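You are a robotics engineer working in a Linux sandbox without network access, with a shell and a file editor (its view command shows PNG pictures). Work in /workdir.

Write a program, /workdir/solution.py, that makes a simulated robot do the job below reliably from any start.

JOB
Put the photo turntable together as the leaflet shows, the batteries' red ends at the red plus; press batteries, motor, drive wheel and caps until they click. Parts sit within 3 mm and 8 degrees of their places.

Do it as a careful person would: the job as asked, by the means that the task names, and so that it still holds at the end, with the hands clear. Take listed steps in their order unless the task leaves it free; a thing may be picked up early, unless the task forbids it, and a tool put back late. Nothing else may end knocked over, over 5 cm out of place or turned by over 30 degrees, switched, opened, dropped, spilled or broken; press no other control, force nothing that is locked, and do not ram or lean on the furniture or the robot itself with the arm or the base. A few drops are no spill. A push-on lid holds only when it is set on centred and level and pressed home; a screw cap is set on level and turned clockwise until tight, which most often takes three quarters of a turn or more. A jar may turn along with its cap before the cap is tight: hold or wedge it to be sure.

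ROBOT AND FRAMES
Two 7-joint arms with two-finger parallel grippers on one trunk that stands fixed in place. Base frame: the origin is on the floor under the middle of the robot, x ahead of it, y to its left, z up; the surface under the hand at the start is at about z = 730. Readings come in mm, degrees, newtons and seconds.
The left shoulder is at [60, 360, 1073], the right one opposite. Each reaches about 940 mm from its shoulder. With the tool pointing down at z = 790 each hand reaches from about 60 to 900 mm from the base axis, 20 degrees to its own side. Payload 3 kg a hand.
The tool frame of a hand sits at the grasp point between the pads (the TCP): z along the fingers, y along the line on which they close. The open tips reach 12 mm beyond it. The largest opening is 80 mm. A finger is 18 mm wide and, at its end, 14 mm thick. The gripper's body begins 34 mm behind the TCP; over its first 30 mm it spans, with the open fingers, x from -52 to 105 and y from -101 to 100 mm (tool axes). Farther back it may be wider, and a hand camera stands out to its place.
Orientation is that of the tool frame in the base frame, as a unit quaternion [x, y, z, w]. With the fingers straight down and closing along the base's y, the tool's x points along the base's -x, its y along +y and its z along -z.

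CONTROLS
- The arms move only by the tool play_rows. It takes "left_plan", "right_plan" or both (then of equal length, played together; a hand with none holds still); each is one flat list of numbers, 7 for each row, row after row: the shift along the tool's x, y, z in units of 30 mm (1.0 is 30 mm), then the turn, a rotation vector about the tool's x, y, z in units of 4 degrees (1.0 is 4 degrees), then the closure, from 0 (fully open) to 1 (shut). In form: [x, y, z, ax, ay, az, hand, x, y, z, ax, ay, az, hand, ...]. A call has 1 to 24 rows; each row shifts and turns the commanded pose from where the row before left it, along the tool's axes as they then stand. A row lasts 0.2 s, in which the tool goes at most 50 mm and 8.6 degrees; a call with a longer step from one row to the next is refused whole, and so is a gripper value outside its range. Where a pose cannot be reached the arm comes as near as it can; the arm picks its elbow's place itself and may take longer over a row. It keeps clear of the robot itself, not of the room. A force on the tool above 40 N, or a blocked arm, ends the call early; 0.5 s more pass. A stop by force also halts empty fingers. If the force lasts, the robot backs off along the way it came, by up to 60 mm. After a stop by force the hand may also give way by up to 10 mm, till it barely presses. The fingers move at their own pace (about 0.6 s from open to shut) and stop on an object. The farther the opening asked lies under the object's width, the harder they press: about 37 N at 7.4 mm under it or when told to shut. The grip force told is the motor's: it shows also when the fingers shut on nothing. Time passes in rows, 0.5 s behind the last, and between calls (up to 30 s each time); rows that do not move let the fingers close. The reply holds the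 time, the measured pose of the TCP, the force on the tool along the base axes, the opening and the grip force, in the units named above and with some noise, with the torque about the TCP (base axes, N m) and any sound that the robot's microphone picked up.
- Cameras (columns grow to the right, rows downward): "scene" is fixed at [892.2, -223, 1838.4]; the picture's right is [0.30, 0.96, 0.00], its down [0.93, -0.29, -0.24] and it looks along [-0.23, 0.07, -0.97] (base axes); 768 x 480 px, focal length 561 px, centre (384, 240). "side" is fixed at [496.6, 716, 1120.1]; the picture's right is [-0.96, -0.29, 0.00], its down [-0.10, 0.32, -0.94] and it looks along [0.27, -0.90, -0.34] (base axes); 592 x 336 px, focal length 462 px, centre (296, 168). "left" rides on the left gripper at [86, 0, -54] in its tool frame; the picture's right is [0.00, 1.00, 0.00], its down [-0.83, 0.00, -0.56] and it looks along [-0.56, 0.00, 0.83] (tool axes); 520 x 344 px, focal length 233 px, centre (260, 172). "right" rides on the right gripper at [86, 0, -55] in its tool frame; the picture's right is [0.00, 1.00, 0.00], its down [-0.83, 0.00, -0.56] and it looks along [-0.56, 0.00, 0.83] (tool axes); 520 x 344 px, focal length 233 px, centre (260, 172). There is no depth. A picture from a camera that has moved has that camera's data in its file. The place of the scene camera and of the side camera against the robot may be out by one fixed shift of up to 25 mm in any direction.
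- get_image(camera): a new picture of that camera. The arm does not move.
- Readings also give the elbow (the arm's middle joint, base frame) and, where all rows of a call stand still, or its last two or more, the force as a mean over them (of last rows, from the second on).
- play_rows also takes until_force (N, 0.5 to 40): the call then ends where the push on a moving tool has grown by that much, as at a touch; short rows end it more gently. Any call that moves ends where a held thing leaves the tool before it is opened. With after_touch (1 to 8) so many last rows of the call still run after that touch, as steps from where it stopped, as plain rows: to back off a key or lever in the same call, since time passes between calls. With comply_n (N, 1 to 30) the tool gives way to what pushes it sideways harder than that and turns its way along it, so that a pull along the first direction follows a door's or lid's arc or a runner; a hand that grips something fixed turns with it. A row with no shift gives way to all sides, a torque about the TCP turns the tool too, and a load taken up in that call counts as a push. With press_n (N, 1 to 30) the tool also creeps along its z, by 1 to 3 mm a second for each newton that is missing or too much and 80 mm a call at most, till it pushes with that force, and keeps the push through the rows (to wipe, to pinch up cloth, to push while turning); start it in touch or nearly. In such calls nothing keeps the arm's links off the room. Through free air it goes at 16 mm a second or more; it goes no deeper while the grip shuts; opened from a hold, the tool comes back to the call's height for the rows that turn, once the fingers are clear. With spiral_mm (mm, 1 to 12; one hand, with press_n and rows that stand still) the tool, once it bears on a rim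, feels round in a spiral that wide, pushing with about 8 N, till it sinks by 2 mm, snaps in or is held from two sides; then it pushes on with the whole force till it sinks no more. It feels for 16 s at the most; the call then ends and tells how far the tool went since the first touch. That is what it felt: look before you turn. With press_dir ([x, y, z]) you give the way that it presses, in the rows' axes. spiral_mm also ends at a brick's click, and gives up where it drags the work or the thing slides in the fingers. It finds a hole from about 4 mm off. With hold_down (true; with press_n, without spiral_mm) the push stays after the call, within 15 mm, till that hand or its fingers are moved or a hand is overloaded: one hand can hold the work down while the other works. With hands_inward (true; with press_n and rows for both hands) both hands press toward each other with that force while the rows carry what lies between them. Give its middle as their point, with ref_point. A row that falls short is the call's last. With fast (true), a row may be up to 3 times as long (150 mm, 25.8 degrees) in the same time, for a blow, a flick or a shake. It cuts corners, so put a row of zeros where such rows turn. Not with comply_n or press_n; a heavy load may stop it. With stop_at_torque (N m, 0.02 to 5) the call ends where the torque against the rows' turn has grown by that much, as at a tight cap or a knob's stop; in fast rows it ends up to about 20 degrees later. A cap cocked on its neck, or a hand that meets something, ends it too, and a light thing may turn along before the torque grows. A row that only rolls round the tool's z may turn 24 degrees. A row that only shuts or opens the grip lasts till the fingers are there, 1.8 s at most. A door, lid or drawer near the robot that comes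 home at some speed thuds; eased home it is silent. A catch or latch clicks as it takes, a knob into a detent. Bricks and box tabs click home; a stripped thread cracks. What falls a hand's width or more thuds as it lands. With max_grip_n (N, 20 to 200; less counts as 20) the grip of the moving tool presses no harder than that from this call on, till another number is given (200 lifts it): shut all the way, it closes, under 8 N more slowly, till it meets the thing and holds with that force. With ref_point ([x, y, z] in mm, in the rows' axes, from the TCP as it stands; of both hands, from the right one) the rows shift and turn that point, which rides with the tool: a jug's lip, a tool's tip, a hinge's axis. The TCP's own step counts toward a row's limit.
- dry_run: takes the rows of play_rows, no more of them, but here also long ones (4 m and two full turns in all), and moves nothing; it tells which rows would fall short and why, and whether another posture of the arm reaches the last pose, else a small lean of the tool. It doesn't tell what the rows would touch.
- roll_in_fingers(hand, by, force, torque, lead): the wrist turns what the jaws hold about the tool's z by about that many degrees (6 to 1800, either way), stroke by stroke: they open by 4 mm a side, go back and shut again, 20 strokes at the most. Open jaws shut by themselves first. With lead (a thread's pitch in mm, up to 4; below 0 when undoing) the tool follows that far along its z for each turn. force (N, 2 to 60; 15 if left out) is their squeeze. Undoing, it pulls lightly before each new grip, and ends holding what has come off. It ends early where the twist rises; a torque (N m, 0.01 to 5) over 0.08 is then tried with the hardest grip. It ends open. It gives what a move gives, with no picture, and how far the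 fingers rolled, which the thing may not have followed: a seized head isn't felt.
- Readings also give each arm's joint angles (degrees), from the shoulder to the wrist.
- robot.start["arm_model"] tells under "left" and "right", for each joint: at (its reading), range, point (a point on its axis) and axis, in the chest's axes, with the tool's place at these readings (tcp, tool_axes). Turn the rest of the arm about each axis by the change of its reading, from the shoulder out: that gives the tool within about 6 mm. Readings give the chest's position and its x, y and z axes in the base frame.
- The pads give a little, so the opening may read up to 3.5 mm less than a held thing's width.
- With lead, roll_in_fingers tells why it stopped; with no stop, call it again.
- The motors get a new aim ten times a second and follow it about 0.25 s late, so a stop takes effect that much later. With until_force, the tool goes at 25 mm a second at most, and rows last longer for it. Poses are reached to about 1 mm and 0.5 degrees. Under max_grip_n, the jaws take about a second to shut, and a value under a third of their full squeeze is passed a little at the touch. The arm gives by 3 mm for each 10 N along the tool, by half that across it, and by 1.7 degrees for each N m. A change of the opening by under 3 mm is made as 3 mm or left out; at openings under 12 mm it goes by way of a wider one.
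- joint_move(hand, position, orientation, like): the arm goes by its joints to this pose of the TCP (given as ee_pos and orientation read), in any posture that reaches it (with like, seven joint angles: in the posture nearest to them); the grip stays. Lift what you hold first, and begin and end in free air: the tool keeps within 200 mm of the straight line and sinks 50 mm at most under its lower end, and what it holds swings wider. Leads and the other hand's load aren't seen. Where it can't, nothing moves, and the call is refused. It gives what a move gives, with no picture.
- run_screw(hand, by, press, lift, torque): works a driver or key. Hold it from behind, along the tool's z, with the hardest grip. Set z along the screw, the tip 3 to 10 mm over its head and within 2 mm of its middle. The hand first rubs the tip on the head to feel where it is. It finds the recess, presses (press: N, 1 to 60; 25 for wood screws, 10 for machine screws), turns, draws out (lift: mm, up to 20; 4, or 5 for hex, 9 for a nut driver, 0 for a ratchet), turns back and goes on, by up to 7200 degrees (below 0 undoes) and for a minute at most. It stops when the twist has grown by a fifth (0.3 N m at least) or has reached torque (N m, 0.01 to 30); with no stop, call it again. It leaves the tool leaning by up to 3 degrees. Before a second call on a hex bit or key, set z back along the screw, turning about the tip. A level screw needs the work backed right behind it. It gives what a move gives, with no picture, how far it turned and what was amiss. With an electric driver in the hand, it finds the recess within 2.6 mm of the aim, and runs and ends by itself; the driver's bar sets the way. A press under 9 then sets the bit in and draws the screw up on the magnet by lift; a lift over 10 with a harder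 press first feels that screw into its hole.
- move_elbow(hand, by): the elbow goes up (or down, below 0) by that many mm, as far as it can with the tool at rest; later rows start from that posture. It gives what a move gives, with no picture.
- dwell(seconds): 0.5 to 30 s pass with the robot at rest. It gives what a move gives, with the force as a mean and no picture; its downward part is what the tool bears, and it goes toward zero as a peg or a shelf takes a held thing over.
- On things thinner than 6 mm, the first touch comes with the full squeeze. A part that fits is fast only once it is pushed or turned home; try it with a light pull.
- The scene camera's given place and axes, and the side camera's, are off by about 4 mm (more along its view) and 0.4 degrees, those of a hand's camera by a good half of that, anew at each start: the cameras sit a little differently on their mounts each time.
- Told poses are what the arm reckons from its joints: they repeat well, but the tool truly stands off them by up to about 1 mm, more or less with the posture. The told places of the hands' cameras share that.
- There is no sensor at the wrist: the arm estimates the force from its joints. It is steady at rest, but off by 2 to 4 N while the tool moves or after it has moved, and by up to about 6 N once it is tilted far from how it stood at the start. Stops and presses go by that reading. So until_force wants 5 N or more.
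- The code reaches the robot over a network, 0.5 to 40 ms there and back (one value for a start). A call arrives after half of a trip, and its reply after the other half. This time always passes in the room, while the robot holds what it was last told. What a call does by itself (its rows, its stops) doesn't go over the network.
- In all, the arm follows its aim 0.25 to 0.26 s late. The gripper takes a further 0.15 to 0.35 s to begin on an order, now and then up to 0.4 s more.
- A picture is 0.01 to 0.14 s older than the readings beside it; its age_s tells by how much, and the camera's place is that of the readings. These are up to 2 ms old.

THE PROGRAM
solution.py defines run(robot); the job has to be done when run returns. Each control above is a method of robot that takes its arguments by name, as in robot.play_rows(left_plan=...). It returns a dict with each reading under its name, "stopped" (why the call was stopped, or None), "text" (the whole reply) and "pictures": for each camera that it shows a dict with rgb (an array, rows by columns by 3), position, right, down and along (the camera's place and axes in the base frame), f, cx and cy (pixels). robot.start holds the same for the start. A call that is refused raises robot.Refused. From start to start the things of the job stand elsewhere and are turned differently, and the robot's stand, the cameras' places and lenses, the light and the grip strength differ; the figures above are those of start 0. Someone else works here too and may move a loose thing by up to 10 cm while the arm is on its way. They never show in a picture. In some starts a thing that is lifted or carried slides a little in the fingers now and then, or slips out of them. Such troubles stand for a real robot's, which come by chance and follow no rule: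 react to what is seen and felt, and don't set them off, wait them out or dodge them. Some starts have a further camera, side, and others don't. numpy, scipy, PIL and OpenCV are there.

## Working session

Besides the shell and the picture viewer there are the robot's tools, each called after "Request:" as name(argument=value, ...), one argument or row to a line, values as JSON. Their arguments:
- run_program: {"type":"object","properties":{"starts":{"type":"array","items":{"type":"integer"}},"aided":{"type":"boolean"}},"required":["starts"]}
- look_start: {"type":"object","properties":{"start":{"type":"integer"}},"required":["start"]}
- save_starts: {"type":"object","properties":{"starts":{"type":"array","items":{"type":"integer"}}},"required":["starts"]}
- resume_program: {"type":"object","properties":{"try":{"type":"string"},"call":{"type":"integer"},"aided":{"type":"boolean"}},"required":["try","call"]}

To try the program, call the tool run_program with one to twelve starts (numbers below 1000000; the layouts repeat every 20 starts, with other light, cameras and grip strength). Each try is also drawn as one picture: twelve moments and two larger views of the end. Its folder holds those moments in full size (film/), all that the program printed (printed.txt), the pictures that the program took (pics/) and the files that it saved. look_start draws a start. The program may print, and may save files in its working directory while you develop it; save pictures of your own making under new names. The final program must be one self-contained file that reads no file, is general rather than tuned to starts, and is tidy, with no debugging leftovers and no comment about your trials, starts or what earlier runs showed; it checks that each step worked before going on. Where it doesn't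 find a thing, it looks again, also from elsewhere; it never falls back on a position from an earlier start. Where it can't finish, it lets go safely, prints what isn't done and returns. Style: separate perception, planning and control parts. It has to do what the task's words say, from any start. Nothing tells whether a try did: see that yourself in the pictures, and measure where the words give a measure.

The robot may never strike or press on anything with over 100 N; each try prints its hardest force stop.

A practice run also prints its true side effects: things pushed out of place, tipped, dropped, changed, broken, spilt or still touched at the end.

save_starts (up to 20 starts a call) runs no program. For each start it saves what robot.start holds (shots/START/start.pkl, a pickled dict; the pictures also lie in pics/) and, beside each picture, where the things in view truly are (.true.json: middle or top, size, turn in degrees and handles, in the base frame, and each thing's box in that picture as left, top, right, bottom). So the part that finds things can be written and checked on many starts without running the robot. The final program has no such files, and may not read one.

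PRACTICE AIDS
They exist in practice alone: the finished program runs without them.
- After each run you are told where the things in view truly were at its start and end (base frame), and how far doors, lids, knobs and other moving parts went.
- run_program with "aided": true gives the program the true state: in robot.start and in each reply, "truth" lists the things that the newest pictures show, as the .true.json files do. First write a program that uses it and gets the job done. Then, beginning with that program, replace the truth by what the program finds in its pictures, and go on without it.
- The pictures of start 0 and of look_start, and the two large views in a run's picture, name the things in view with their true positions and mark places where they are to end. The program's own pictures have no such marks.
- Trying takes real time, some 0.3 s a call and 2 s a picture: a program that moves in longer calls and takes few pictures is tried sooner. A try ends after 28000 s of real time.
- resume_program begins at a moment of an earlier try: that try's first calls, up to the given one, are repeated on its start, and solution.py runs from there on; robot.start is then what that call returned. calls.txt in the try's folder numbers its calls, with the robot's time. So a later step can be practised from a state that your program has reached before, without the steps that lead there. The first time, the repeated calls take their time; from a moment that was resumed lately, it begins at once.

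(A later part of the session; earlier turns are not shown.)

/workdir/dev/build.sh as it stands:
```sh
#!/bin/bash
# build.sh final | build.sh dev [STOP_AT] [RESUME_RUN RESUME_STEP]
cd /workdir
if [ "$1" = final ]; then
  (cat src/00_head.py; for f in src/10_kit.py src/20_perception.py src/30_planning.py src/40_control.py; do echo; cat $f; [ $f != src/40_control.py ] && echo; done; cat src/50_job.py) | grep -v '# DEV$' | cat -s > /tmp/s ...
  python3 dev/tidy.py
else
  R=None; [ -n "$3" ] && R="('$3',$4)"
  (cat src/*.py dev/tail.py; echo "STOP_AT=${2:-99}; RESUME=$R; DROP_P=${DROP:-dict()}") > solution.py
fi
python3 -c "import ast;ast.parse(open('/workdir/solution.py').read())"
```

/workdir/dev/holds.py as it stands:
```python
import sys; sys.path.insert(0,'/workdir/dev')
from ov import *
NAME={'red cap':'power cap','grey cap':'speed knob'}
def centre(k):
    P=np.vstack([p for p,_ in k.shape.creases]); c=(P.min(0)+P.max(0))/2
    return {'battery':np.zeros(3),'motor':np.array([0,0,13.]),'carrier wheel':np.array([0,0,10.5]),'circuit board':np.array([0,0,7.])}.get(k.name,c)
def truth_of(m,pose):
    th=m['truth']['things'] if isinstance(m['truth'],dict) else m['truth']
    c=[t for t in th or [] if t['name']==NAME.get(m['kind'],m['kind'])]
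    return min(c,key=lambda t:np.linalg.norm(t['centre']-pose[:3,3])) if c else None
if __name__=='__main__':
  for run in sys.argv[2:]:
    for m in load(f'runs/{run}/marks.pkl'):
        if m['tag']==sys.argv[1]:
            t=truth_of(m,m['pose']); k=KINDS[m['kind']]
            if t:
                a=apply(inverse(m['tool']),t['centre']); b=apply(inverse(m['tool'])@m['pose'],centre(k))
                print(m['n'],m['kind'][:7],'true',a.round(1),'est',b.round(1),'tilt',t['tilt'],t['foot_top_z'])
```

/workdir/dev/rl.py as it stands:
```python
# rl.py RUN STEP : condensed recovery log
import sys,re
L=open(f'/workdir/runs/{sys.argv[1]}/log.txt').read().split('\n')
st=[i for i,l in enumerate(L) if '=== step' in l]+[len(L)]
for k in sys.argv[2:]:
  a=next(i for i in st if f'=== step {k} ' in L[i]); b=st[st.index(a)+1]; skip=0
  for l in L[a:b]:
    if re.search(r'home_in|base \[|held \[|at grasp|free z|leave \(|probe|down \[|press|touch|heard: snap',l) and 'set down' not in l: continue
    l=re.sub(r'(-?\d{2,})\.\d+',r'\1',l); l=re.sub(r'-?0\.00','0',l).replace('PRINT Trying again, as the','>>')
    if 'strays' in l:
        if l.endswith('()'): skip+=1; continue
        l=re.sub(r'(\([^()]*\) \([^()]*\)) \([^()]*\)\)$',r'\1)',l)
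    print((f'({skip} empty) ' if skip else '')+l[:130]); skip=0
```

```bash
cd /workdir; sed -i 's/> 2100:/> 5400:/' dev/tail.py; DROP="{'red cap':1,'grey cap':1,'circuit board':0.8,'platter ring':1,'carrier wheel':0.5}" dev/build.sh dev
```

```text
(no output)
```

Request:
run_program(
  starts=[330,331,332,333,334,335,336,337,338,339],
  aided=true,
)

```text
start 330: the program ran to its end; ended at 1071 s after 491 calls; force stops 0; side effects: none; picture: runs/027_start330/film.png
truly, at the start (base frame, mm): turntable base middle [789.0, -195.0, 759.0], turned -92.0 degrees; roller middle [646.0, -363.0, 747.0], turned -88.0 degrees; roller middle [647.0, -415.0, 747.0], turned -88.0 degrees; roller middle [649.0, -467.0, 747.0], turned -88.0 degrees; roller middle [651.0, -519.0, 747.0], turned -88.0 degrees; roller middle [653.0, -571.0, 747.0], turned -88.0 degrees; roller middle [655.0, -623.0, 747.0], turned -88.0 degrees; circuit board middle [681.0, 54.0, 742.0], turned -91.0 degrees; brass bush middle [717.0, -366.0, 746.0], turned -88.0 degrees; thrust bearing middle [720.0, -431.0, 744.0], turned -88.0 degrees; carrier wheel middle [799.0, -550.0, 745.0], turned 5.0 degrees; platter ring middle [815.0, 162.0, 749.0], turned -91.0 degrees; battery middle [681.0, 209.0, 742.0], turned -91.0 degrees; battery middle [680.0, 129.0, 742.0], turned -91.0 degrees; motor middle [782.0, -363.0, 748.0], turned -88.0 degrees; drive wheel middle [822.0, -427.0, 739.0], turned 178.0 degrees
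truly, at the end (base frame, mm): turntable base middle [729.0, -192.0, 759.0], turned -92.0 degrees; roller middle [646.0, -363.0, 747.0], turned -88.0 degrees; roller middle [647.0, -415.0, 747.0], turned -88.0 degrees; roller middle [649.0, -467.0, 747.0], turned -88.0 degrees; roller middle [651.0, -519.0, 747.0], turned -88.0 degrees; roller middle [653.0, -571.0, 747.0], turned -88.0 degrees; roller middle [655.0, -623.0, 747.0], turned -88.0 degrees; circuit board middle [705.0, 43.0, 742.0], turned -93.0 degrees; brass bush middle [717.0, -366.0, 746.0], turned -88.0 degrees; thrust bearing middle [720.0, -431.0, 744.0], turned -88.0 degrees; carrier wheel middle [799.0, -550.0, 745.0], turned 5.0 degrees; platter ring middle [815.0, 162.0, 749.0], turned -91.0 degrees; battery middle [718.0, -191.0, 753.0], turned -92.0 degrees; battery middle [781.0, -194.0, 754.0], turned -92.0 degrees; motor middle [748.0, -229.0, 755.0], turned -80.0 degrees; drive wheel middle [822.0, -427.0, 739.0], turned 178.0 degrees
SKIP circuit board the circuit board may have settled anyhow

start 331: the program ran to its end; ended at 1173 s after 701 calls; force stops 0; side effects: none; picture: runs/027_start331/film.png
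truly, at the start (base frame, mm): turntable base middle [781.0, -201.0, 759.0], turned -92.0 degrees; roller middle [667.0, -349.0, 747.0], turned -90.0 degrees; roller middle [667.0, -401.0, 747.0], turned -90.0 degrees; roller middle [666.0, -453.0, 747.0], turned -90.0 degrees; roller middle [666.0, -505.0, 747.0], turned -90.0 degrees; roller middle [666.0, -557.0, 747.0], turned -90.0 degrees; roller middle [665.0, -609.0, 747.0], turned -90.0 degrees; circuit board middle [696.0, 36.0, 742.0], turned -89.0 degrees; brass bush middle [738.0, -354.0, 746.0], turned -90.0 degrees; thrust bearing middle [738.0, -419.0, 744.0], turned -90.0 degrees; carrier wheel middle [810.0, -587.0, 745.0], turned 44.0 degrees; platter ring middle [849.0, 155.0, 749.0], turned 13.0 degrees; battery middle [692.0, 191.0, 742.0], turned -89.0 degrees; battery middle [693.0, 111.0, 742.0], turned -89.0 degrees; motor middle [803.0, -355.0, 748.0], turned -90.0 degrees; drive wheel middle [835.0, -441.0, 739.0], turned 91.0 degrees
truly, at the end (base frame, mm): turntable base middle [729.0, -201.0, 759.0], turned -92.0 degrees; roller middle [752.0, -131.0, 759.0], turned -93.0 degrees; roller middle [747.0, -274.0, 759.0], turned -92.0 degrees; roller middle [812.0, -169.0, 759.0], turned -152.0 degrees; roller middle [810.0, -239.0, 759.0], turned 148.0 degrees; roller middle [687.0, -236.0, 759.0], turned -152.0 degrees; roller middle [690.0, -164.0, 759.0], turned 148.0 degrees; circuit board middle [752.0, -165.0, 752.0], turned -92.0 degrees; brass bush middle [750.0, -203.0, 753.0], turned -138.0 degrees; thrust bearing middle [749.0, -202.0, 767.0], turned -2.0 degrees; carrier wheel middle [810.0, -587.0, 745.0], turned 44.0 degrees; platter ring middle [849.0, 153.0,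 749.0], turned 14.0 degrees; battery middle [718.0, -201.0, 753.0], turned -92.0 degrees; battery middle [782.0, -203.0, 753.0], turned -92.0 degrees; motor middle [749.0, -238.0, 755.0], turned -50.0 degrees; drive wheel middle [749.0, -238.0, 765.0], turned 180.0 degrees
SKIP red cap the red cap may have settled anyhow

start 332: the program ran to its end; ended at 1108 s after 714 calls; force stops 0; side effects: none; picture: runs/027_start332/film.png
truly, at the start (base frame, mm): turntable base middle [779.0, -250.0, 759.0], turned -90.0 degrees; roller middle [653.0, -406.0, 747.0], turned -90.0 degrees; roller middle [654.0, -458.0, 747.0], turned -90.0 degrees; roller middle [654.0, -510.0, 747.0], turned -90.0 degrees; roller middle [654.0, -562.0, 747.0], turned -90.0 degrees; roller middle [655.0, -614.0, 747.0], turned -90.0 degrees; roller middle [655.0, -666.0, 747.0], turned -90.0 degrees; circuit board middle [688.0, -5.0, 742.0], turned -91.0 degrees; brass bush middle [725.0, -410.0, 746.0], turned -90.0 degrees; thrust bearing middle [725.0, -475.0, 744.0], turned -90.0 degrees; carrier wheel middle [816.0, -614.0, 745.0], turned -112.0 degrees; platter ring middle [823.0, 102.0, 749.0], turned -91.0 degrees; battery middle [689.0, 150.0, 742.0], turned -91.0 degrees; battery middle [688.0, 70.0, 742.0], turned -91.0 degrees; motor middle [790.0, -410.0, 748.0], turned -90.0 degrees; drive wheel middle [790.0, -475.0, 739.0], turned -90.0 degrees
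truly, at the end (base frame, mm): turntable base middle [740.0, -249.0, 759.0], turned -89.0 degrees; roller middle [821.0, -213.0, 759.0], turned -150.0 degrees; roller middle [762.0, -320.0, 759.0], turned -89.0 degrees; roller middle [699.0, -285.0, 759.0], turned -150.0 degrees; roller middle [823.0, -283.0, 759.0], turned 148.0 degrees; roller middle [698.0, -213.0, 759.0], turned 150.0 degrees; circuit board middle [760.0, -211.0, 752.0], turned -89.0 degrees; brass bush middle [760.0, -248.0, 753.0], turned -44.0 degrees; thrust bearing middle [761.0, -249.0, 767.0], turned 1.0 degrees; carrier wheel middle [761.0, -248.0, 772.0], turned -89.0 degrees; platter ring middle [761.0, -249.0, 785.0], turned -110.0 degrees; battery middle [729.0, -249.0, 753.0], turned -90.0 degrees; battery middle [793.0, -248.0, 753.0], turned -90.0 degrees; motor middle [761.0, -284.0, 755.0], turned -90.0 degrees; drive wheel middle [761.0, -284.0, 765.0], turned 0.0 degrees; centre cap middle [761.0, -248.0, 788.0], turned -91.0 degrees
The turntable is put together.

start 333: the program ran to its end; ended at 1060 s after 711 calls; force stops 0; side effects: none; picture: runs/027_start333/film.png
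truly, at the start (base frame, mm): turntable base middle [785.0, -200.0, 759.0], turned -90.0 degrees; roller middle [637.0, -371.0, 747.0], turned -86.0 degrees; roller middle [641.0, -423.0, 747.0], turned -86.0 degrees; roller middle [644.0, -475.0, 747.0], turned -86.0 degrees; roller middle [648.0, -526.0, 747.0], turned -86.0 degrees; roller middle [652.0, -578.0, 747.0], turned -86.0 degrees; roller middle [655.0, -630.0, 747.0], turned -86.0 degrees; circuit board middle [698.0, 51.0, 742.0], turned -91.0 degrees; brass bush middle [709.0, -371.0, 746.0], turned -86.0 degrees; thrust bearing middle [713.0, -436.0, 744.0], turned -86.0 degrees; carrier wheel middle [824.0, -571.0, 745.0], turned -90.0 degrees; platter ring middle [833.0, 159.0, 749.0], turned -91.0 degrees; battery middle [699.0, 206.0, 742.0], turned -91.0 degrees; battery middle [698.0, 126.0, 742.0], turned -91.0 degrees; motor middle [773.0, -366.0, 748.0], turned -86.0 degrees; drive wheel middle [775.0, -455.0, 739.0], turned -105.0 degrees
truly, at the end (base frame, mm): turntable base middle [728.0, -202.0, 759.0], turned -92.0 degrees; roller middle [809.0, -240.0, 759.0], turned 148.0 degrees; roller middle [752.0, -132.0, 759.0], turned -92.0 degrees; roller middle [812.0, -170.0, 759.0], turned -152.0 degrees; roller middle [688.0, -165.0, 759.0], turned 148.0 degrees; roller middle [687.0, -237.0, 759.0], turned -152.0 degrees; roller middle [747.0, -275.0, 759.0], turned -92.0 degrees; circuit board middle [750.0, -164.0, 752.0], turned -92.0 degrees; brass bush middle [749.0, -203.0, 753.0], turned -54.0 degrees; thrust bearing middle [749.0, -203.0, 767.0], turned 2.0 degrees; carrier wheel middle [749.0, -203.0, 772.0], turned -91.0 degrees; platter ring middle [749.0, -204.0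, 785.0], turned -93.0 degrees; battery middle [717.0, -202.0, 753.0], turned -92.0 degrees; battery middle [781.0, -204.0, 753.0], turned -92.0 degrees; motor middle [748.0, -239.0, 755.0], turned -87.0 degrees; drive wheel middle [748.0, -239.0, 765.0], turned -19.0 degrees
The turntable is put together.

start 334: the program ran to its end; ended at 981 s after 624 calls; force stops 0; side effects: none; picture: runs/027_start334/film.png
truly, at the start (base frame, mm): turntable base middle [785.0, -200.0, 759.0], turned -90.0 degrees; roller middle [659.0, -358.0, 747.0], turned -88.0 degrees; roller middle [661.0, -410.0, 747.0], turned -88.0 degrees; roller middle [663.0, -461.0, 747.0], turned -88.0 degrees; roller middle [665.0, -513.0, 747.0], turned -88.0 degrees; roller middle [667.0, -565.0, 747.0], turned -88.0 degrees; roller middle [669.0, -617.0, 747.0], turned -88.0 degrees; circuit board middle [687.0, 43.0, 742.0], turned -92.0 degrees; brass bush middle [731.0, -360.0, 746.0], turned -88.0 degrees; thrust bearing middle [733.0, -425.0, 744.0], turned -88.0 degrees; carrier wheel middle [834.0, -582.0, 745.0], turned 19.0 degrees; platter ring middle [824.0, 148.0, 749.0], turned -92.0 degrees; battery middle [691.0, 198.0, 742.0], turned -92.0 degrees; battery middle [688.0, 118.0, 742.0], turned -92.0 degrees; motor middle [796.0, -357.0, 748.0], turned -88.0 degrees; drive wheel middle [798.0, -422.0, 739.0], turned -88.0 degrees
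truly, at the end (base frame, mm): turntable base middle [728.0, -184.0, 759.0], turned -90.0 degrees; roller middle [811.0, -220.0, 759.0], turned 149.0 degrees; roller middle [687.0, -148.0, 759.0], turned 150.0 degrees; roller middle [812.0, -149.0, 759.0], turned -150.0 degrees; roller middle [749.0, -255.0, 759.0], turned -91.0 degrees; roller middle [688.0, -220.0, 759.0], turned -151.0 degrees; roller middle [749.0, -113.0, 759.0], turned -90.0 degrees; circuit board middle [749.0, -146.0, 752.0], turned -90.0 degrees; brass bush middle [749.0, -184.0, 753.0], turned -39.0 degrees; thrust bearing middle [750.0, -184.0, 767.0], turned 3.0 degrees; carrier wheel middle [750.0, -185.0, 772.0], turned 31.0 degrees; platter ring middle [750.0, -184.0, 785.0], turned -77.0 degrees; battery middle [717.0, -184.0, 753.0], turned -90.0 degrees; battery middle [781.0, -184.0, 753.0], turned -90.0 degrees; motor middle [749.0, -220.0, 755.0], turned -86.0 degrees; drive wheel middle [749.0, -220.0, 765.0], turned 3.0 degrees
The turntable is put together.

start 335: the program ran to its end; ended at 1118 s after 690 calls; force stops 0; side effects: none; picture: runs/027_start335/film.png
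truly, at the start (base frame, mm): turntable base middle [785.0, -200.0, 759.0], turned -90.0 degrees; roller middle [669.0, -348.0, 747.0], turned -94.0 degrees; roller middle [665.0, -400.0, 747.0], turned -94.0 degrees; roller middle [661.0, -452.0, 747.0], turned -94.0 degrees; roller middle [658.0, -504.0, 747.0], turned -94.0 degrees; roller middle [654.0, -556.0, 747.0], turned -94.0 degrees; roller middle [651.0, -608.0, 747.0], turned -94.0 degrees; circuit board middle [683.0, 46.0, 742.0], turned -94.0 degrees; brass bush middle [739.0, -358.0, 746.0], turned -94.0 degrees; thrust bearing middle [735.0, -423.0, 744.0], turned -94.0 degrees; carrier wheel middle [815.0, -582.0, 745.0], turned 22.0 degrees; platter ring middle [843.0, 135.0, 749.0], turned 89.0 degrees; battery middle [692.0, 201.0, 742.0], turned -94.0 degrees; battery middle [686.0, 121.0, 742.0], turned -94.0 degrees; motor middle [804.0, -363.0, 748.0], turned -94.0 degrees; drive wheel middle [800.0, -428.0, 739.0], turned -94.0 degrees
truly, at the end (base frame, mm): turntable base middle [730.0, -195.0, 759.0], turned -88.0 degrees; roller middle [813.0, -228.0, 759.0], turned 152.0 degrees; roller middle [754.0, -266.0, 759.0], turned -88.0 degrees; roller middle [749.0, -124.0, 759.0], turned -88.0 degrees; roller middle [810.0, -157.0, 759.0], turned -148.0 degrees; roller middle [688.0, -161.0, 759.0], turned 152.0 degrees; roller middle [690.0, -233.0, 759.0], turned -148.0 degrees; circuit board middle [750.0, -157.0, 752.0], turned 92.0 degrees; brass bush middle [751.0, -195.0, 753.0], turned -68.0 degrees; thrust bearing middle [751.0, -194.0, 767.0], turned -2.0 degrees; carrier wheel middle [752.0, -195.0, 772.0], turned 33.0 degrees; platter ring middle [751.0, -194.0,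 785.0], turned 66.0 degrees; battery middle [719.0, -195.0, 753.0], turned -88.0 degrees; battery middle [783.0, -193.0, 753.0], turned -88.0 degrees; motor middle [752.0, -230.0, 755.0], turned -93.0 degrees; drive wheel middle [752.0, -230.0, 765.0], turned -3.0 degrees
The turntable is put together.

start 336: the program ran to its end; ended at 1006 s after 654 calls; force stops 0; side effects: none; picture: runs/027_start336/film.png
truly, at the start (base frame, mm): turntable base middle [782.0, -197.0, 759.0], turned -90.0 degrees; roller middle [652.0, -360.0, 747.0], turned -86.0 degrees; roller middle [656.0, -411.0, 747.0], turned -86.0 degrees; roller middle [659.0, -463.0, 747.0], turned -86.0 degrees; roller middle [663.0, -515.0, 747.0], turned -86.0 degrees; roller middle [667.0, -567.0, 747.0], turned -86.0 degrees; roller middle [671.0, -619.0, 747.0], turned -86.0 degrees; circuit board middle [670.0, 40.0, 742.0], turned -90.0 degrees; brass bush middle [724.0, -359.0, 746.0], turned -86.0 degrees; thrust bearing middle [728.0, -424.0, 744.0], turned -86.0 degrees; carrier wheel middle [838.0, -582.0, 745.0], turned -45.0 degrees; platter ring middle [842.0, 156.0, 749.0], turned -42.0 degrees; battery middle [668.0, 195.0, 742.0], turned -90.0 degrees; battery middle [668.0, 115.0, 742.0], turned -90.0 degrees; motor middle [788.0, -355.0, 748.0], turned -86.0 degrees; drive wheel middle [793.0, -420.0, 739.0], turned -86.0 degrees
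truly, at the end (base frame, mm): turntable base middle [732.0, -197.0, 759.0], turned -84.0 degrees; roller middle [687.0, -165.0, 759.0], turned 156.0 degrees; roller middle [695.0, -236.0, 759.0], turned -143.0 degrees; roller middle [760.0, -265.0, 759.0], turned -84.0 degrees; brass bush middle [753.0, -195.0, 753.0], turned -35.0 degrees; thrust bearing middle [753.0, -195.0, 767.0], turned 19.0 degrees; carrier wheel middle [753.0, -195.0, 772.0], turned 35.0 degrees; platter ring middle [753.0, -195.0, 785.0], turned -44.0 degrees; motor middle [756.0, -230.0, 755.0], turned -80.0 degrees; drive wheel middle [756.0, -230.0, 765.0], turned 10.0 degrees; centre cap middle [753.0, -195.0, 788.0], turned -99.0 degrees; speed knob middle [639.0, -186.0, 749.0], turned -72.0 degrees; power cap middle [643.0, -228.0, 749.0], turned -65.0 degrees; roller tray middle [758.0, -482.0, 741.0], turned -86.0 degrees
The turntable is put together.

start 337: the program ran to its end; ended at 1038 s after 615 calls; force stops 0; side effects: turn button on the floor; picture: runs/027_start337/film.png
truly, at the start (base frame, mm): turntable base middle [790.0, -255.0, 759.0], turned -87.0 degrees; roller middle [669.0, -405.0, 747.0], turned -90.0 degrees; roller middle [669.0, -457.0, 747.0], turned -90.0 degrees; roller middle [669.0, -509.0, 747.0], turned -90.0 degrees; roller middle [669.0, -561.0, 747.0], turned -90.0 degrees; roller middle [669.0, -613.0, 747.0], turned -90.0 degrees; roller middle [669.0, -665.0, 747.0], turned -90.0 degrees; circuit board middle [681.0, 3.0, 742.0], turned -93.0 degrees; brass bush middle [740.0, -410.0, 746.0], turned -90.0 degrees; thrust bearing middle [740.0, -475.0, 744.0], turned -90.0 degrees; carrier wheel middle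 [805.0, -603.0, 745.0], turned -90.0 degrees; platter ring middle [820.0, 105.0, 749.0], turned -93.0 degrees; battery middle [688.0, 157.0, 742.0], turned -93.0 degrees; battery middle [684.0, 78.0, 742.0], turned -93.0 degrees; motor middle [805.0, -410.0, 748.0], turned -90.0 degrees; drive wheel middle [854.0, -475.0, 739.0], turned 127.0 degrees
truly, at the end (base frame, mm): turntable base middle [741.0, -255.0, 759.0], turned -86.0 degrees; roller middle [698.0, -223.0, 759.0], turned 153.0 degrees; roller middle [821.0, -214.0, 759.0], turned -146.0 degrees; roller middle [757.0, -183.0, 759.0], turned -86.0 degrees; roller middle [703.0, -293.0, 759.0], turned -146.0 degrees; roller middle [766.0, -324.0, 759.0], turned -86.0 degrees; roller middle [825.0, -285.0, 759.0], turned 155.0 degrees; circuit board middle [759.0, -216.0, 752.0], turned -86.0 degrees; brass bush middle [761.0, -254.0, 753.0], turned -130.0 degrees; thrust bearing middle [762.0, -254.0, 767.0], turned -11.0 degrees; carrier wheel middle [805.0, -603.0, 745.0], turned -90.0 degrees; platter ring middle [820.0, 105.0, 749.0], turned -93.0 degrees; battery middle [730.0, -256.0, 753.0], turned -86.0 degrees; battery middle [794.0, -252.0, 753.0], turned -86.0 degrees; motor middle [764.0, -290.0, 755.0], turned -86.0 degrees; drive wheel middle [764.0, -290.0, 765.0], turned 176.0 degrees
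SKIP red cap the red cap was not found

start 338: the program ran to its end; ended at 1331 s after 752 calls; force stops 0; side effects: none; picture: runs/027_start338/film.png
truly, at the start (base frame, mm): turntable base middle [785.0, -200.0, 759.0], turned -90.0 degrees; roller middle [669.0, -355.0, 747.0], turned -90.0 degrees; roller middle [669.0, -407.0, 747.0], turned -90.0 degrees; roller middle [669.0, -459.0, 747.0], turned -90.0 degrees; roller middle [669.0, -511.0, 747.0], turned -90.0 degrees; roller middle [669.0, -563.0, 747.0], turned -90.0 degrees; roller middle [669.0, -615.0, 747.0], turned -90.0 degrees; circuit board middle [670.0, 40.0, 742.0], turned -90.0 degrees; brass bush middle [740.0, -360.0, 746.0], turned -90.0 degrees; thrust bearing middle [740.0, -425.0, 744.0], turned -90.0 degrees; carrier wheel middle [805.0, -553.0, 745.0], turned -90.0 degrees; platter ring middle [793.0, 117.0, 748.0], turned 86.0 degrees; battery middle [668.0, 195.0, 742.0], turned -90.0 degrees; battery middle [668.0, 115.0, 742.0], turned -90.0 degrees; motor middle [805.0, -360.0, 748.0], turned -90.0 degrees; drive wheel middle [805.0, -425.0, 739.0], turned -90.0 degrees
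truly, at the end (base frame, mm): turntable base middle [729.0, -201.0, 759.0], turned -90.0 degrees; roller middle [749.0, -272.0, 759.0], turned -91.0 degrees; roller middle [750.0, -131.0, 759.0], turned -90.0 degrees; roller middle [811.0, -166.0, 759.0], turned -150.0 degrees; roller middle [811.0, -237.0, 759.0], turned 150.0 degrees; roller middle [688.0, -237.0, 759.0], turned -150.0 degrees; roller middle [688.0, -165.0, 759.0], turned 150.0 degrees; circuit board middle [749.0, -163.0, 752.0], turned -90.0 degrees; brass bush middle [750.0, -202.0, 753.0], turned -45.0 degrees; thrust bearing middle [749.0, -201.0, 767.0], turned -1.0 degrees; carrier wheel middle [805.0, -553.0, 745.0], turned -90.0 degrees; platter ring middle [794.0, 116.0, 747.0], turned 86.0 degrees; battery middle [782.0, -201.0, 753.0], turned -91.0 degrees; battery middle [718.0, -201.0, 753.0], turned -90.0 degrees; motor middle [749.0, -237.0, 755.0], turned -151.0 degrees; drive wheel middle [749.0, -237.0, 765.0], turned -1.0 degrees
SKIP grey cap the grey cap may have settled anyhow

start 339: the program ran to its end; ended at 969 s after 595 calls; force stops 0; side effects: none; picture: runs/027_start339/film.png
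truly, at the start (base frame, mm): turntable base middle [790.0, -205.0, 759.0], turned -91.0 degrees; roller middle [669.0, -355.0, 747.0], turned -90.0 degrees; roller middle [669.0, -407.0, 747.0], turned -90.0 degrees; roller middle [669.0, -459.0, 747.0], turned -90.0 degrees; roller middle [669.0, -511.0, 747.0], turned -90.0 degrees; roller middle [669.0, -563.0, 747.0], turned -90.0 degrees; roller middle [669.0, -615.0, 747.0], turned -90.0 degrees; circuit board middle [670.0, 40.0, 742.0], turned -90.0 degrees; brass bush middle [740.0, -360.0, 746.0], turned -90.0 degrees; thrust bearing middle [740.0, -425.0, 744.0], turned -90.0 degrees; carrier wheel middle [805.0, -553.0, 745.0], turned -90.0 degrees; platter ring middle [834.0, 157.0, 749.0], turned 163.0 degrees; battery middle [668.0, 195.0, 742.0], turned -90.0 degrees; battery middle [668.0, 115.0, 742.0], turned -90.0 degrees; motor middle [805.0, -360.0, 748.0], turned -90.0 degrees; drive wheel middle [805.0, -425.0, 739.0], turned -90.0 degrees
truly, at the end (base frame, mm): turntable base middle [732.0, -201.0, 759.0], turned -90.0 degrees; roller middle [814.0, -236.0, 759.0], turned 150.0 degrees; roller middle [753.0, -273.0, 759.0], turned -89.0 degrees; roller middle [814.0, -166.0, 759.0], turned -150.0 degrees; roller middle [691.0, -237.0, 759.0], turned -150.0 degrees; roller middle [690.0, -165.0, 759.0], turned 150.0 degrees; circuit board middle [753.0, -163.0, 752.0], turned -90.0 degrees; brass bush middle [753.0, -201.0, 753.0], turned -48.0 degrees; thrust bearing middle [753.0, -201.0, 767.0], turned -1.0 degrees; carrier wheel middle [753.0, -201.0, 772.0], turned -90.0 degrees; platter ring middle [753.0, -202.0, 785.0], turned 142.0 degrees; battery middle [721.0, -201.0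, 753.0], turned -91.0 degrees; battery middle [785.0, -201.0, 754.0], turned -91.0 degrees; motor middle [753.0, -237.0, 755.0], turned -90.0 degrees; drive wheel middle [753.0, -237.0, 765.0], turned -1.0 degrees; centre cap middle [753.0, -201.0, 788.0], turned -105.0 degrees
The turntable is put together.
```

```bash
cd /workdir; python3 dev/inj.py 027; python3 dev/rl.py 027_start330 3 | cut -c1-150 | head -42
```

```text
## 027_start330 === step 3 circuit board t 258.40 real 491 (-7 52 21 88 ['SKIP circuit board the circuit board may have settled anyho']
2 motor 108  W 
3 circuit 159 off [127   0] z737 tilt180 err 0.5 t179 sssssssssss SKIP
## 027_start331 === step 13 red cap t 557.90 real 1075 (-4 51 21 86 -22 ['SKIP red cap the red cap may have settled anyhow']
2 motor 108  W 
3 circuit 158 off [-4 16] z742 tilt0 err 0.8 t0  
13 red 386  sssssssssss SKIP
## 027_start332 === step 17 centre cap t 1039.20 real 2088 (-16 49 25 8 ['The turntable is put together.']
3 circuit 153 off [ 0 -1] z752 tilt0 err 0.4 t1  
13 red 363  ssss 
14 grey 524   
15 carrier 568 off [ 14 -69] z761 tilt17 err 1.0 t17  
16 platter 632 off [-20 179] z767 tilt17 err 0.9 t17  
## 027_start333 === step 17 centre cap t 990.20 real 2077 (2 46 13 88 - ['The turntable is put together.']
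3 circuit 145 off [-10  41] z737 tilt0 err 0.7 t0  
11 brass 322  L 
13 red 396  ssss 
14 grey 555   
15 carrier 574  S 
16 platter 649 off [ 2 59] z785 tilt0 err 1.0 t0  
## 027_start334 === step 17 centre cap t 906.60 real 1816 (3 45 8 90 -8 ['The turntable is put together.']
3 circuit 141 off [1 3] z756 tilt38 err 1.1 t36  
13 red 371   
14 grey 403  M 
16 platter 543 off [ 11 -32] z747 tilt3 err 1.0 t3 W 
## 027_start335 === step 17 centre cap t 1046.00 real 2102 (-10 47 22 9 ['The turntable is put together.']
1 battery 66  W 
3 circuit 160 off [-8 32] z742 tilt0 err 0.2 t0  
13 red 406  s 
14 grey 480   
15 carrier 524 off [ 11 -53] z761 tilt17 err 0.7 t17  
16 platter 588 off [-16 165] z766 tilt16 err 1.0 t16  
## 027_start336 === step 17 centre cap t 935.60 real 2012 (2 46 8 88 -8 ['The turntable is put together.']
3 circuit 143 off [0 0] z752 tilt0 err 0.5 t1  
13 red 355  Cs 
14 grey 450  G 
16 platter 556 off [ -9 103] z770 tilt19 err 0.9 t19 L 
## 027_start337 === step 13 red cap t 509.20 real 1050 (-15 54 30 85 -3 ['SKIP red cap the red cap was not found']
3 circuit 144 off [-12  36] z742 tilt0 err 0.5 t0  
13 red 372  WNWN SKIP
## 027_start338 === step 14 grey cap t 591.10 real 1239 (3 36 10 116 -1 ['SKIP grey cap the grey cap may have settled anyhow']
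0 battery 44  S 
3 circuit 163 off [-12  30] z742 tilt0 err 0.8 t0  
13 red 391   
14 grey 435  sssssssssss SKIP
## 027_start339 === step 17 centre cap t 898.10 real 1828 (-3 46 13 90  ['The turntable is put together.']
3 circuit 143 off [ 0 -1] z752 tilt0 err 0.9 t2  
13 red 354   
14 grey 397   
15 carrier 430 off [ 16 -88] z761 tilt17 err 1.0 t17  
16 platter 494 off [-16 172] z765 tilt16 err 0.7 t15  
 145 === step 3 circuit board t 258 real 491 (-7 52 21 88 -24 44 -64) (10 -7 -18 141 -3 46 -6)
 147 observe circuit board [681 53 735] [0 0 89] 0.80
 147 take building_grasps (89 [0 0 0]) 14 26 8.38 4.09
 150 observe circuit board [681 53 735] [0 0 89] 0.82
 154 closed 12 41
 159 INJECT circuit board 0.29 [743 -136 830]
 159 >> circuit board was dropped
 164 strays 120 (([870 -135 744] 177 0.77) ([862 -144 755] 128 0.35))
 168 strays 14 (([871 -135 743] 179 0.82) ([871 -135 741] 7 0.57))
 170 spot right [716 39 735] [0 0 0]
 173 observe circuit board [871 -136 743] [96 151 0.53] 0.92
 173 take pinches (-154 [12 -27 0]) 20 28 0.78 47
 176 observe circuit board [871 -136 743] [-96 -151 0.22] 0.86
 180 closed 19 40
 186 set down [712 40 749] 135 [-1.60 -0.10 3.00]
 188 >> circuit board may have settled anyhow
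 195 strays 120 (([710 40 748] 132 0.82) ([711 40 747] 49 0.56))
 199 strays 14 (([710 40 749] 133 0.81) ([711 40 748] 47 0.51))
 201 spot left [622 -96 730] [0 0 0]
 203 observe circuit board [710 40 749] [100 98 42] 0.93
 203 take pinches (-1.64 [0.43 14 0]) 20 28 13 32
 206 observe circuit board [710 40 749] [101 97 40] 0.94
 210 closed 19 40
 215 set down [615 -97 747] 103 [-1.00 0.60 5.40]
 217 >> circuit board may have settled anyhow
 224 strays 120 (([637 -96 743] 177 0.79) ([637 -96 741] 3 0.62))
 228 strays 14 (([637 -96 743] 179 0.85) ([637 -96 742] 2 0.61))
 230 spot right [687 44 735] [0 0 0]
 232 observe circuit board [637 -96 743] [125 128 -0.28] 0.85
 232 take pinches (1.19 [0.31 -15 0]) 20 28 3.03 36
 235 observe circuit board [637 -96 743] [124 129 -0.26] 0.95
 239 closed 18 41
 245 set down [681 44 751] 120 [-0.40 -1.00 0.70]
 247 >> circuit board may have settled anyhow
 255 strays 120 (([699 43 748] 178 0.81) ([698 44 747] 7 0.34))
 259 strays 14 (([699 44 748] 178 0.76) ([699 43 746] 4 0.38))
 261 spot left [616 -96 730] [0 0 0]
 263 observe circuit board [699 44 748] [128 125 -1.49] 0.81
 263 take pinches (-1.42 [-0.37 -15 0]) 20 28 16 38
 266 observe circuit board [699 44 748] [127 125 -0.62] 0.89
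 270 closed 18 40
 276 set down [615 -95 745] 99 [3.20 1.60 -0.20]
```

```bash
cd /workdir; python3 dev/rl.py 027_start331 13 | cut -c1-150 | head -36;  python3 dev/rl.py 027_start338 14 | cut -c1-150 | head -30; python3 dev/rl.py 027_start337 13 | cut -c1-150 | head -30
```

```text
 373 === step 13 red cap t 557 real 1075 (-4 51 21 86 -22 48 -63) (5 -7 -14 142 -2 45 -7)
 375 observe red cap [771 -18 734] [0 0 0] 0.93
 375 take building_grasps (0 [0 0 0]) 18 30 17 3.62
 378 observe red cap [771 -18 735] [0 0 0] 0.87
 382 closed 17 34
 386 INJECT red cap 0.96 [740 -64 829]
 386 >> red cap was dropped
 391 strays 120 (([761 -58 748] 176 0.88) ([755 -60 755] 118 0.36))
 395 strays 14 (([762 -58 747] 177 0.91))
 397 spot right [751 -14 735] [0 0 0]
 399 observe red cap [762 -58 747] [-0.60 179 2.95] 0.95
 399 take pinches (79 [0 0 0]) 17 25 4.58 38
 402 observe red cap [762 -58 747] [0.62 -179 -1.76] 0.88
 406 closed 17 34
 411 set down [750 -14 749] 163 [0.10 0.60 0.10]
 413 >> red cap may have settled anyhow
 419 strays 120 (([754 -15 747] 178 0.87))
 423 strays 14 (([754 -15 748] 178 0.91) ([755 -18 754] 126 0.34))
 425 spot right [727 16 735] [0 0 0]
 427 observe red cap [754 -15 748] [-156 86 -3.67] 0.90
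 427 take pinches (-1.53 [0 0 0]) 17 25 16 37
 430 observe red cap [754 -15 748] [-157 86 -1.92] 0.92
 434 closed 17 35
 439 set down [725 17 749] 162 [-0.50 -0.40 0]
 441 >> red cap may have settled anyhow
 447 strays 120 (([728 17 748] 177 0.90))
 451 strays 14 (([728 17 748] 178 0.93))
 455 spot left [704 55 735] [0 0 0]
 457 observe red cap [728 17 748] [-179 -3.92 -2.60] 0.94
 457 take pinches (-2.19 [0 0 0]) 17 25 22 37
 460 observe red cap [729 17 747] [-179 -3.94 -1.78] 0.96
 464 closed 17 34
 469 set down [702 55 749] 163 [0.90 -0.30 -0.70]
 471 >> red cap may have settled anyhow
 477 strays 120 (([706 55 748] 178 0.93) ([703 65 741] 46 0.37))
 481 strays 14 (([706 55 747] 178 0.93))
 421 === step 14 grey cap t 591 real 1239 (3 36 10 116 -13 29 22) (4 -7 -13 141 -2 46 -7)
 423 observe grey cap [672 -29 731] [0 0 0] 0.81
 423 take building_grasps (0 [0 0 0]) 24 36 9.90 2.43
 426 observe grey cap [669 -29 735] [0 0 0] 0.84
 430 closed 23 27
 435 INJECT grey cap 0.54 [653 -105 830]
 435 >> grey cap was dropped
 440 strays 120 (([663 -135 742] 176 0.90) ([758 -126 769] 69 0.42))
 444 strays 14 (([663 -135 743] 177 0.84) ([664 -139 752] 128 0.40))
 446 spot right [720 -40 735] [0 0 0]
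 448 observe grey cap [663 -134 743] [157 82 -0.12] 0.89
 448 take pinches (-49 [-11 -9.66 0]) 23 27 2.98 40
 451 observe grey cap [663 -135 743] [158 82 -0.69] 0.85
 455 closed 23 28
 461 set down [715 -39 752] 121 [-0.80 -1.60 1.70]
 463 >> grey cap may have settled anyhow
 470 strays 120 (([732 -39 748] 177 0.87) ([746 27 757] 55 0.47))
 474 strays 14 (([732 -39 748] 178 0.86))
 476 spot right [720 1.00 735] [0 0 0]
 478 observe grey cap [732 -39 748] [-178 2.84 -1.07] 0.87
 478 take pinches (66 [0 0 0]) 23 31 11 38
 481 observe grey cap [732 -39 748] [-179 2.87 -0.54] 0.86
 485 closed 23 28
 490 set down [718 1.06 750] 163 [-1.20 -0.70 -0.20]
 492 >> grey cap may have settled anyhow
 498 strays 120 (([721 1.17 747] 177 0.87) ([805 120 753] 42 0.56))
 502 strays 14 (([721 1.34 748] 177 0.86))
 506 spot left [724 -44 735] [0 0 0]
 508 observe grey cap [721 0.56 748] [7.43 178 1.01] 0.84
 508 take pinches (-7.40 [0 0 0]) 23 31 14 38
 358 === step 13 red cap t 509 real 1050 (-15 54 30 85 -32 50 -54) (9 -6 -18 141 -2 45 -7)
 360 observe red cap [754 -56 732] [0 0 0] 0.90
 360 take building_grasps (0 [0 0 0]) 18 30 24 2.46
 363 observe red cap [752 -56 735] [0 0 0] 0.91
 367 closed 16 32
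 371    > heard: thud
 372 INJECT red cap 0.24 [667 -248 830]
 372 >> red cap was dropped
 377 strays 120 (([726 -273 748] 57 0.46) ([790 -277 758] 39 0.45))
 381 strays 14 (([726 -273 755] 89 0.50))
 385 strays 14 (([790 -270 748] 24 0.41))
 389 strays 120 (([734 -274 748] 45 0.45) ([777 -269 765] 91 0.41))
 393 strays 14 (([726 -274 750] 42 0.41))
 397 strays 14 (([798 -270 748] 32 0.39))
 401 strays 120 (([791 -270 749] 42 0.46))
 405 strays 14 (([788 -270 754] 103 0.47))
(1 empty)  411 spot right [648 -175 730] [0 0 0]
 414 observe red cap [731 -273 755] [-0.12 84 0.83] 0.42
 414 >> red cap is not where it was
 419 strays 120 (([735 -276 749] 41 0.40) ([780 -271 761] 45 0.35))
 423 strays 14 (([732 -274 747] 2 0.40))
 427 strays 14 (([793 -262 753] 93 0.43))
 431 strays 120 (([779 -268 759] 112 0.42) ([716 -271 761] 46 0.40))
 435 strays 14 (([793 -274 752] 87 0.44))
 439 strays 14 (([727 -275 749] 34 0.36))
 443 strays 120 (([793 -269 746] 1 0.54) ([727 -273 749] 73 0.32))
 447 strays 14 (([795 -269 746] 15 0.42))
 451 strays 14 (([726 -273 755] 89 0.42))
(6 empty)  483 strays 120 (([695 347 745] 62 0.37))
(1 empty)  491 strays 120 (([841 367 739] 88 0.32))
```

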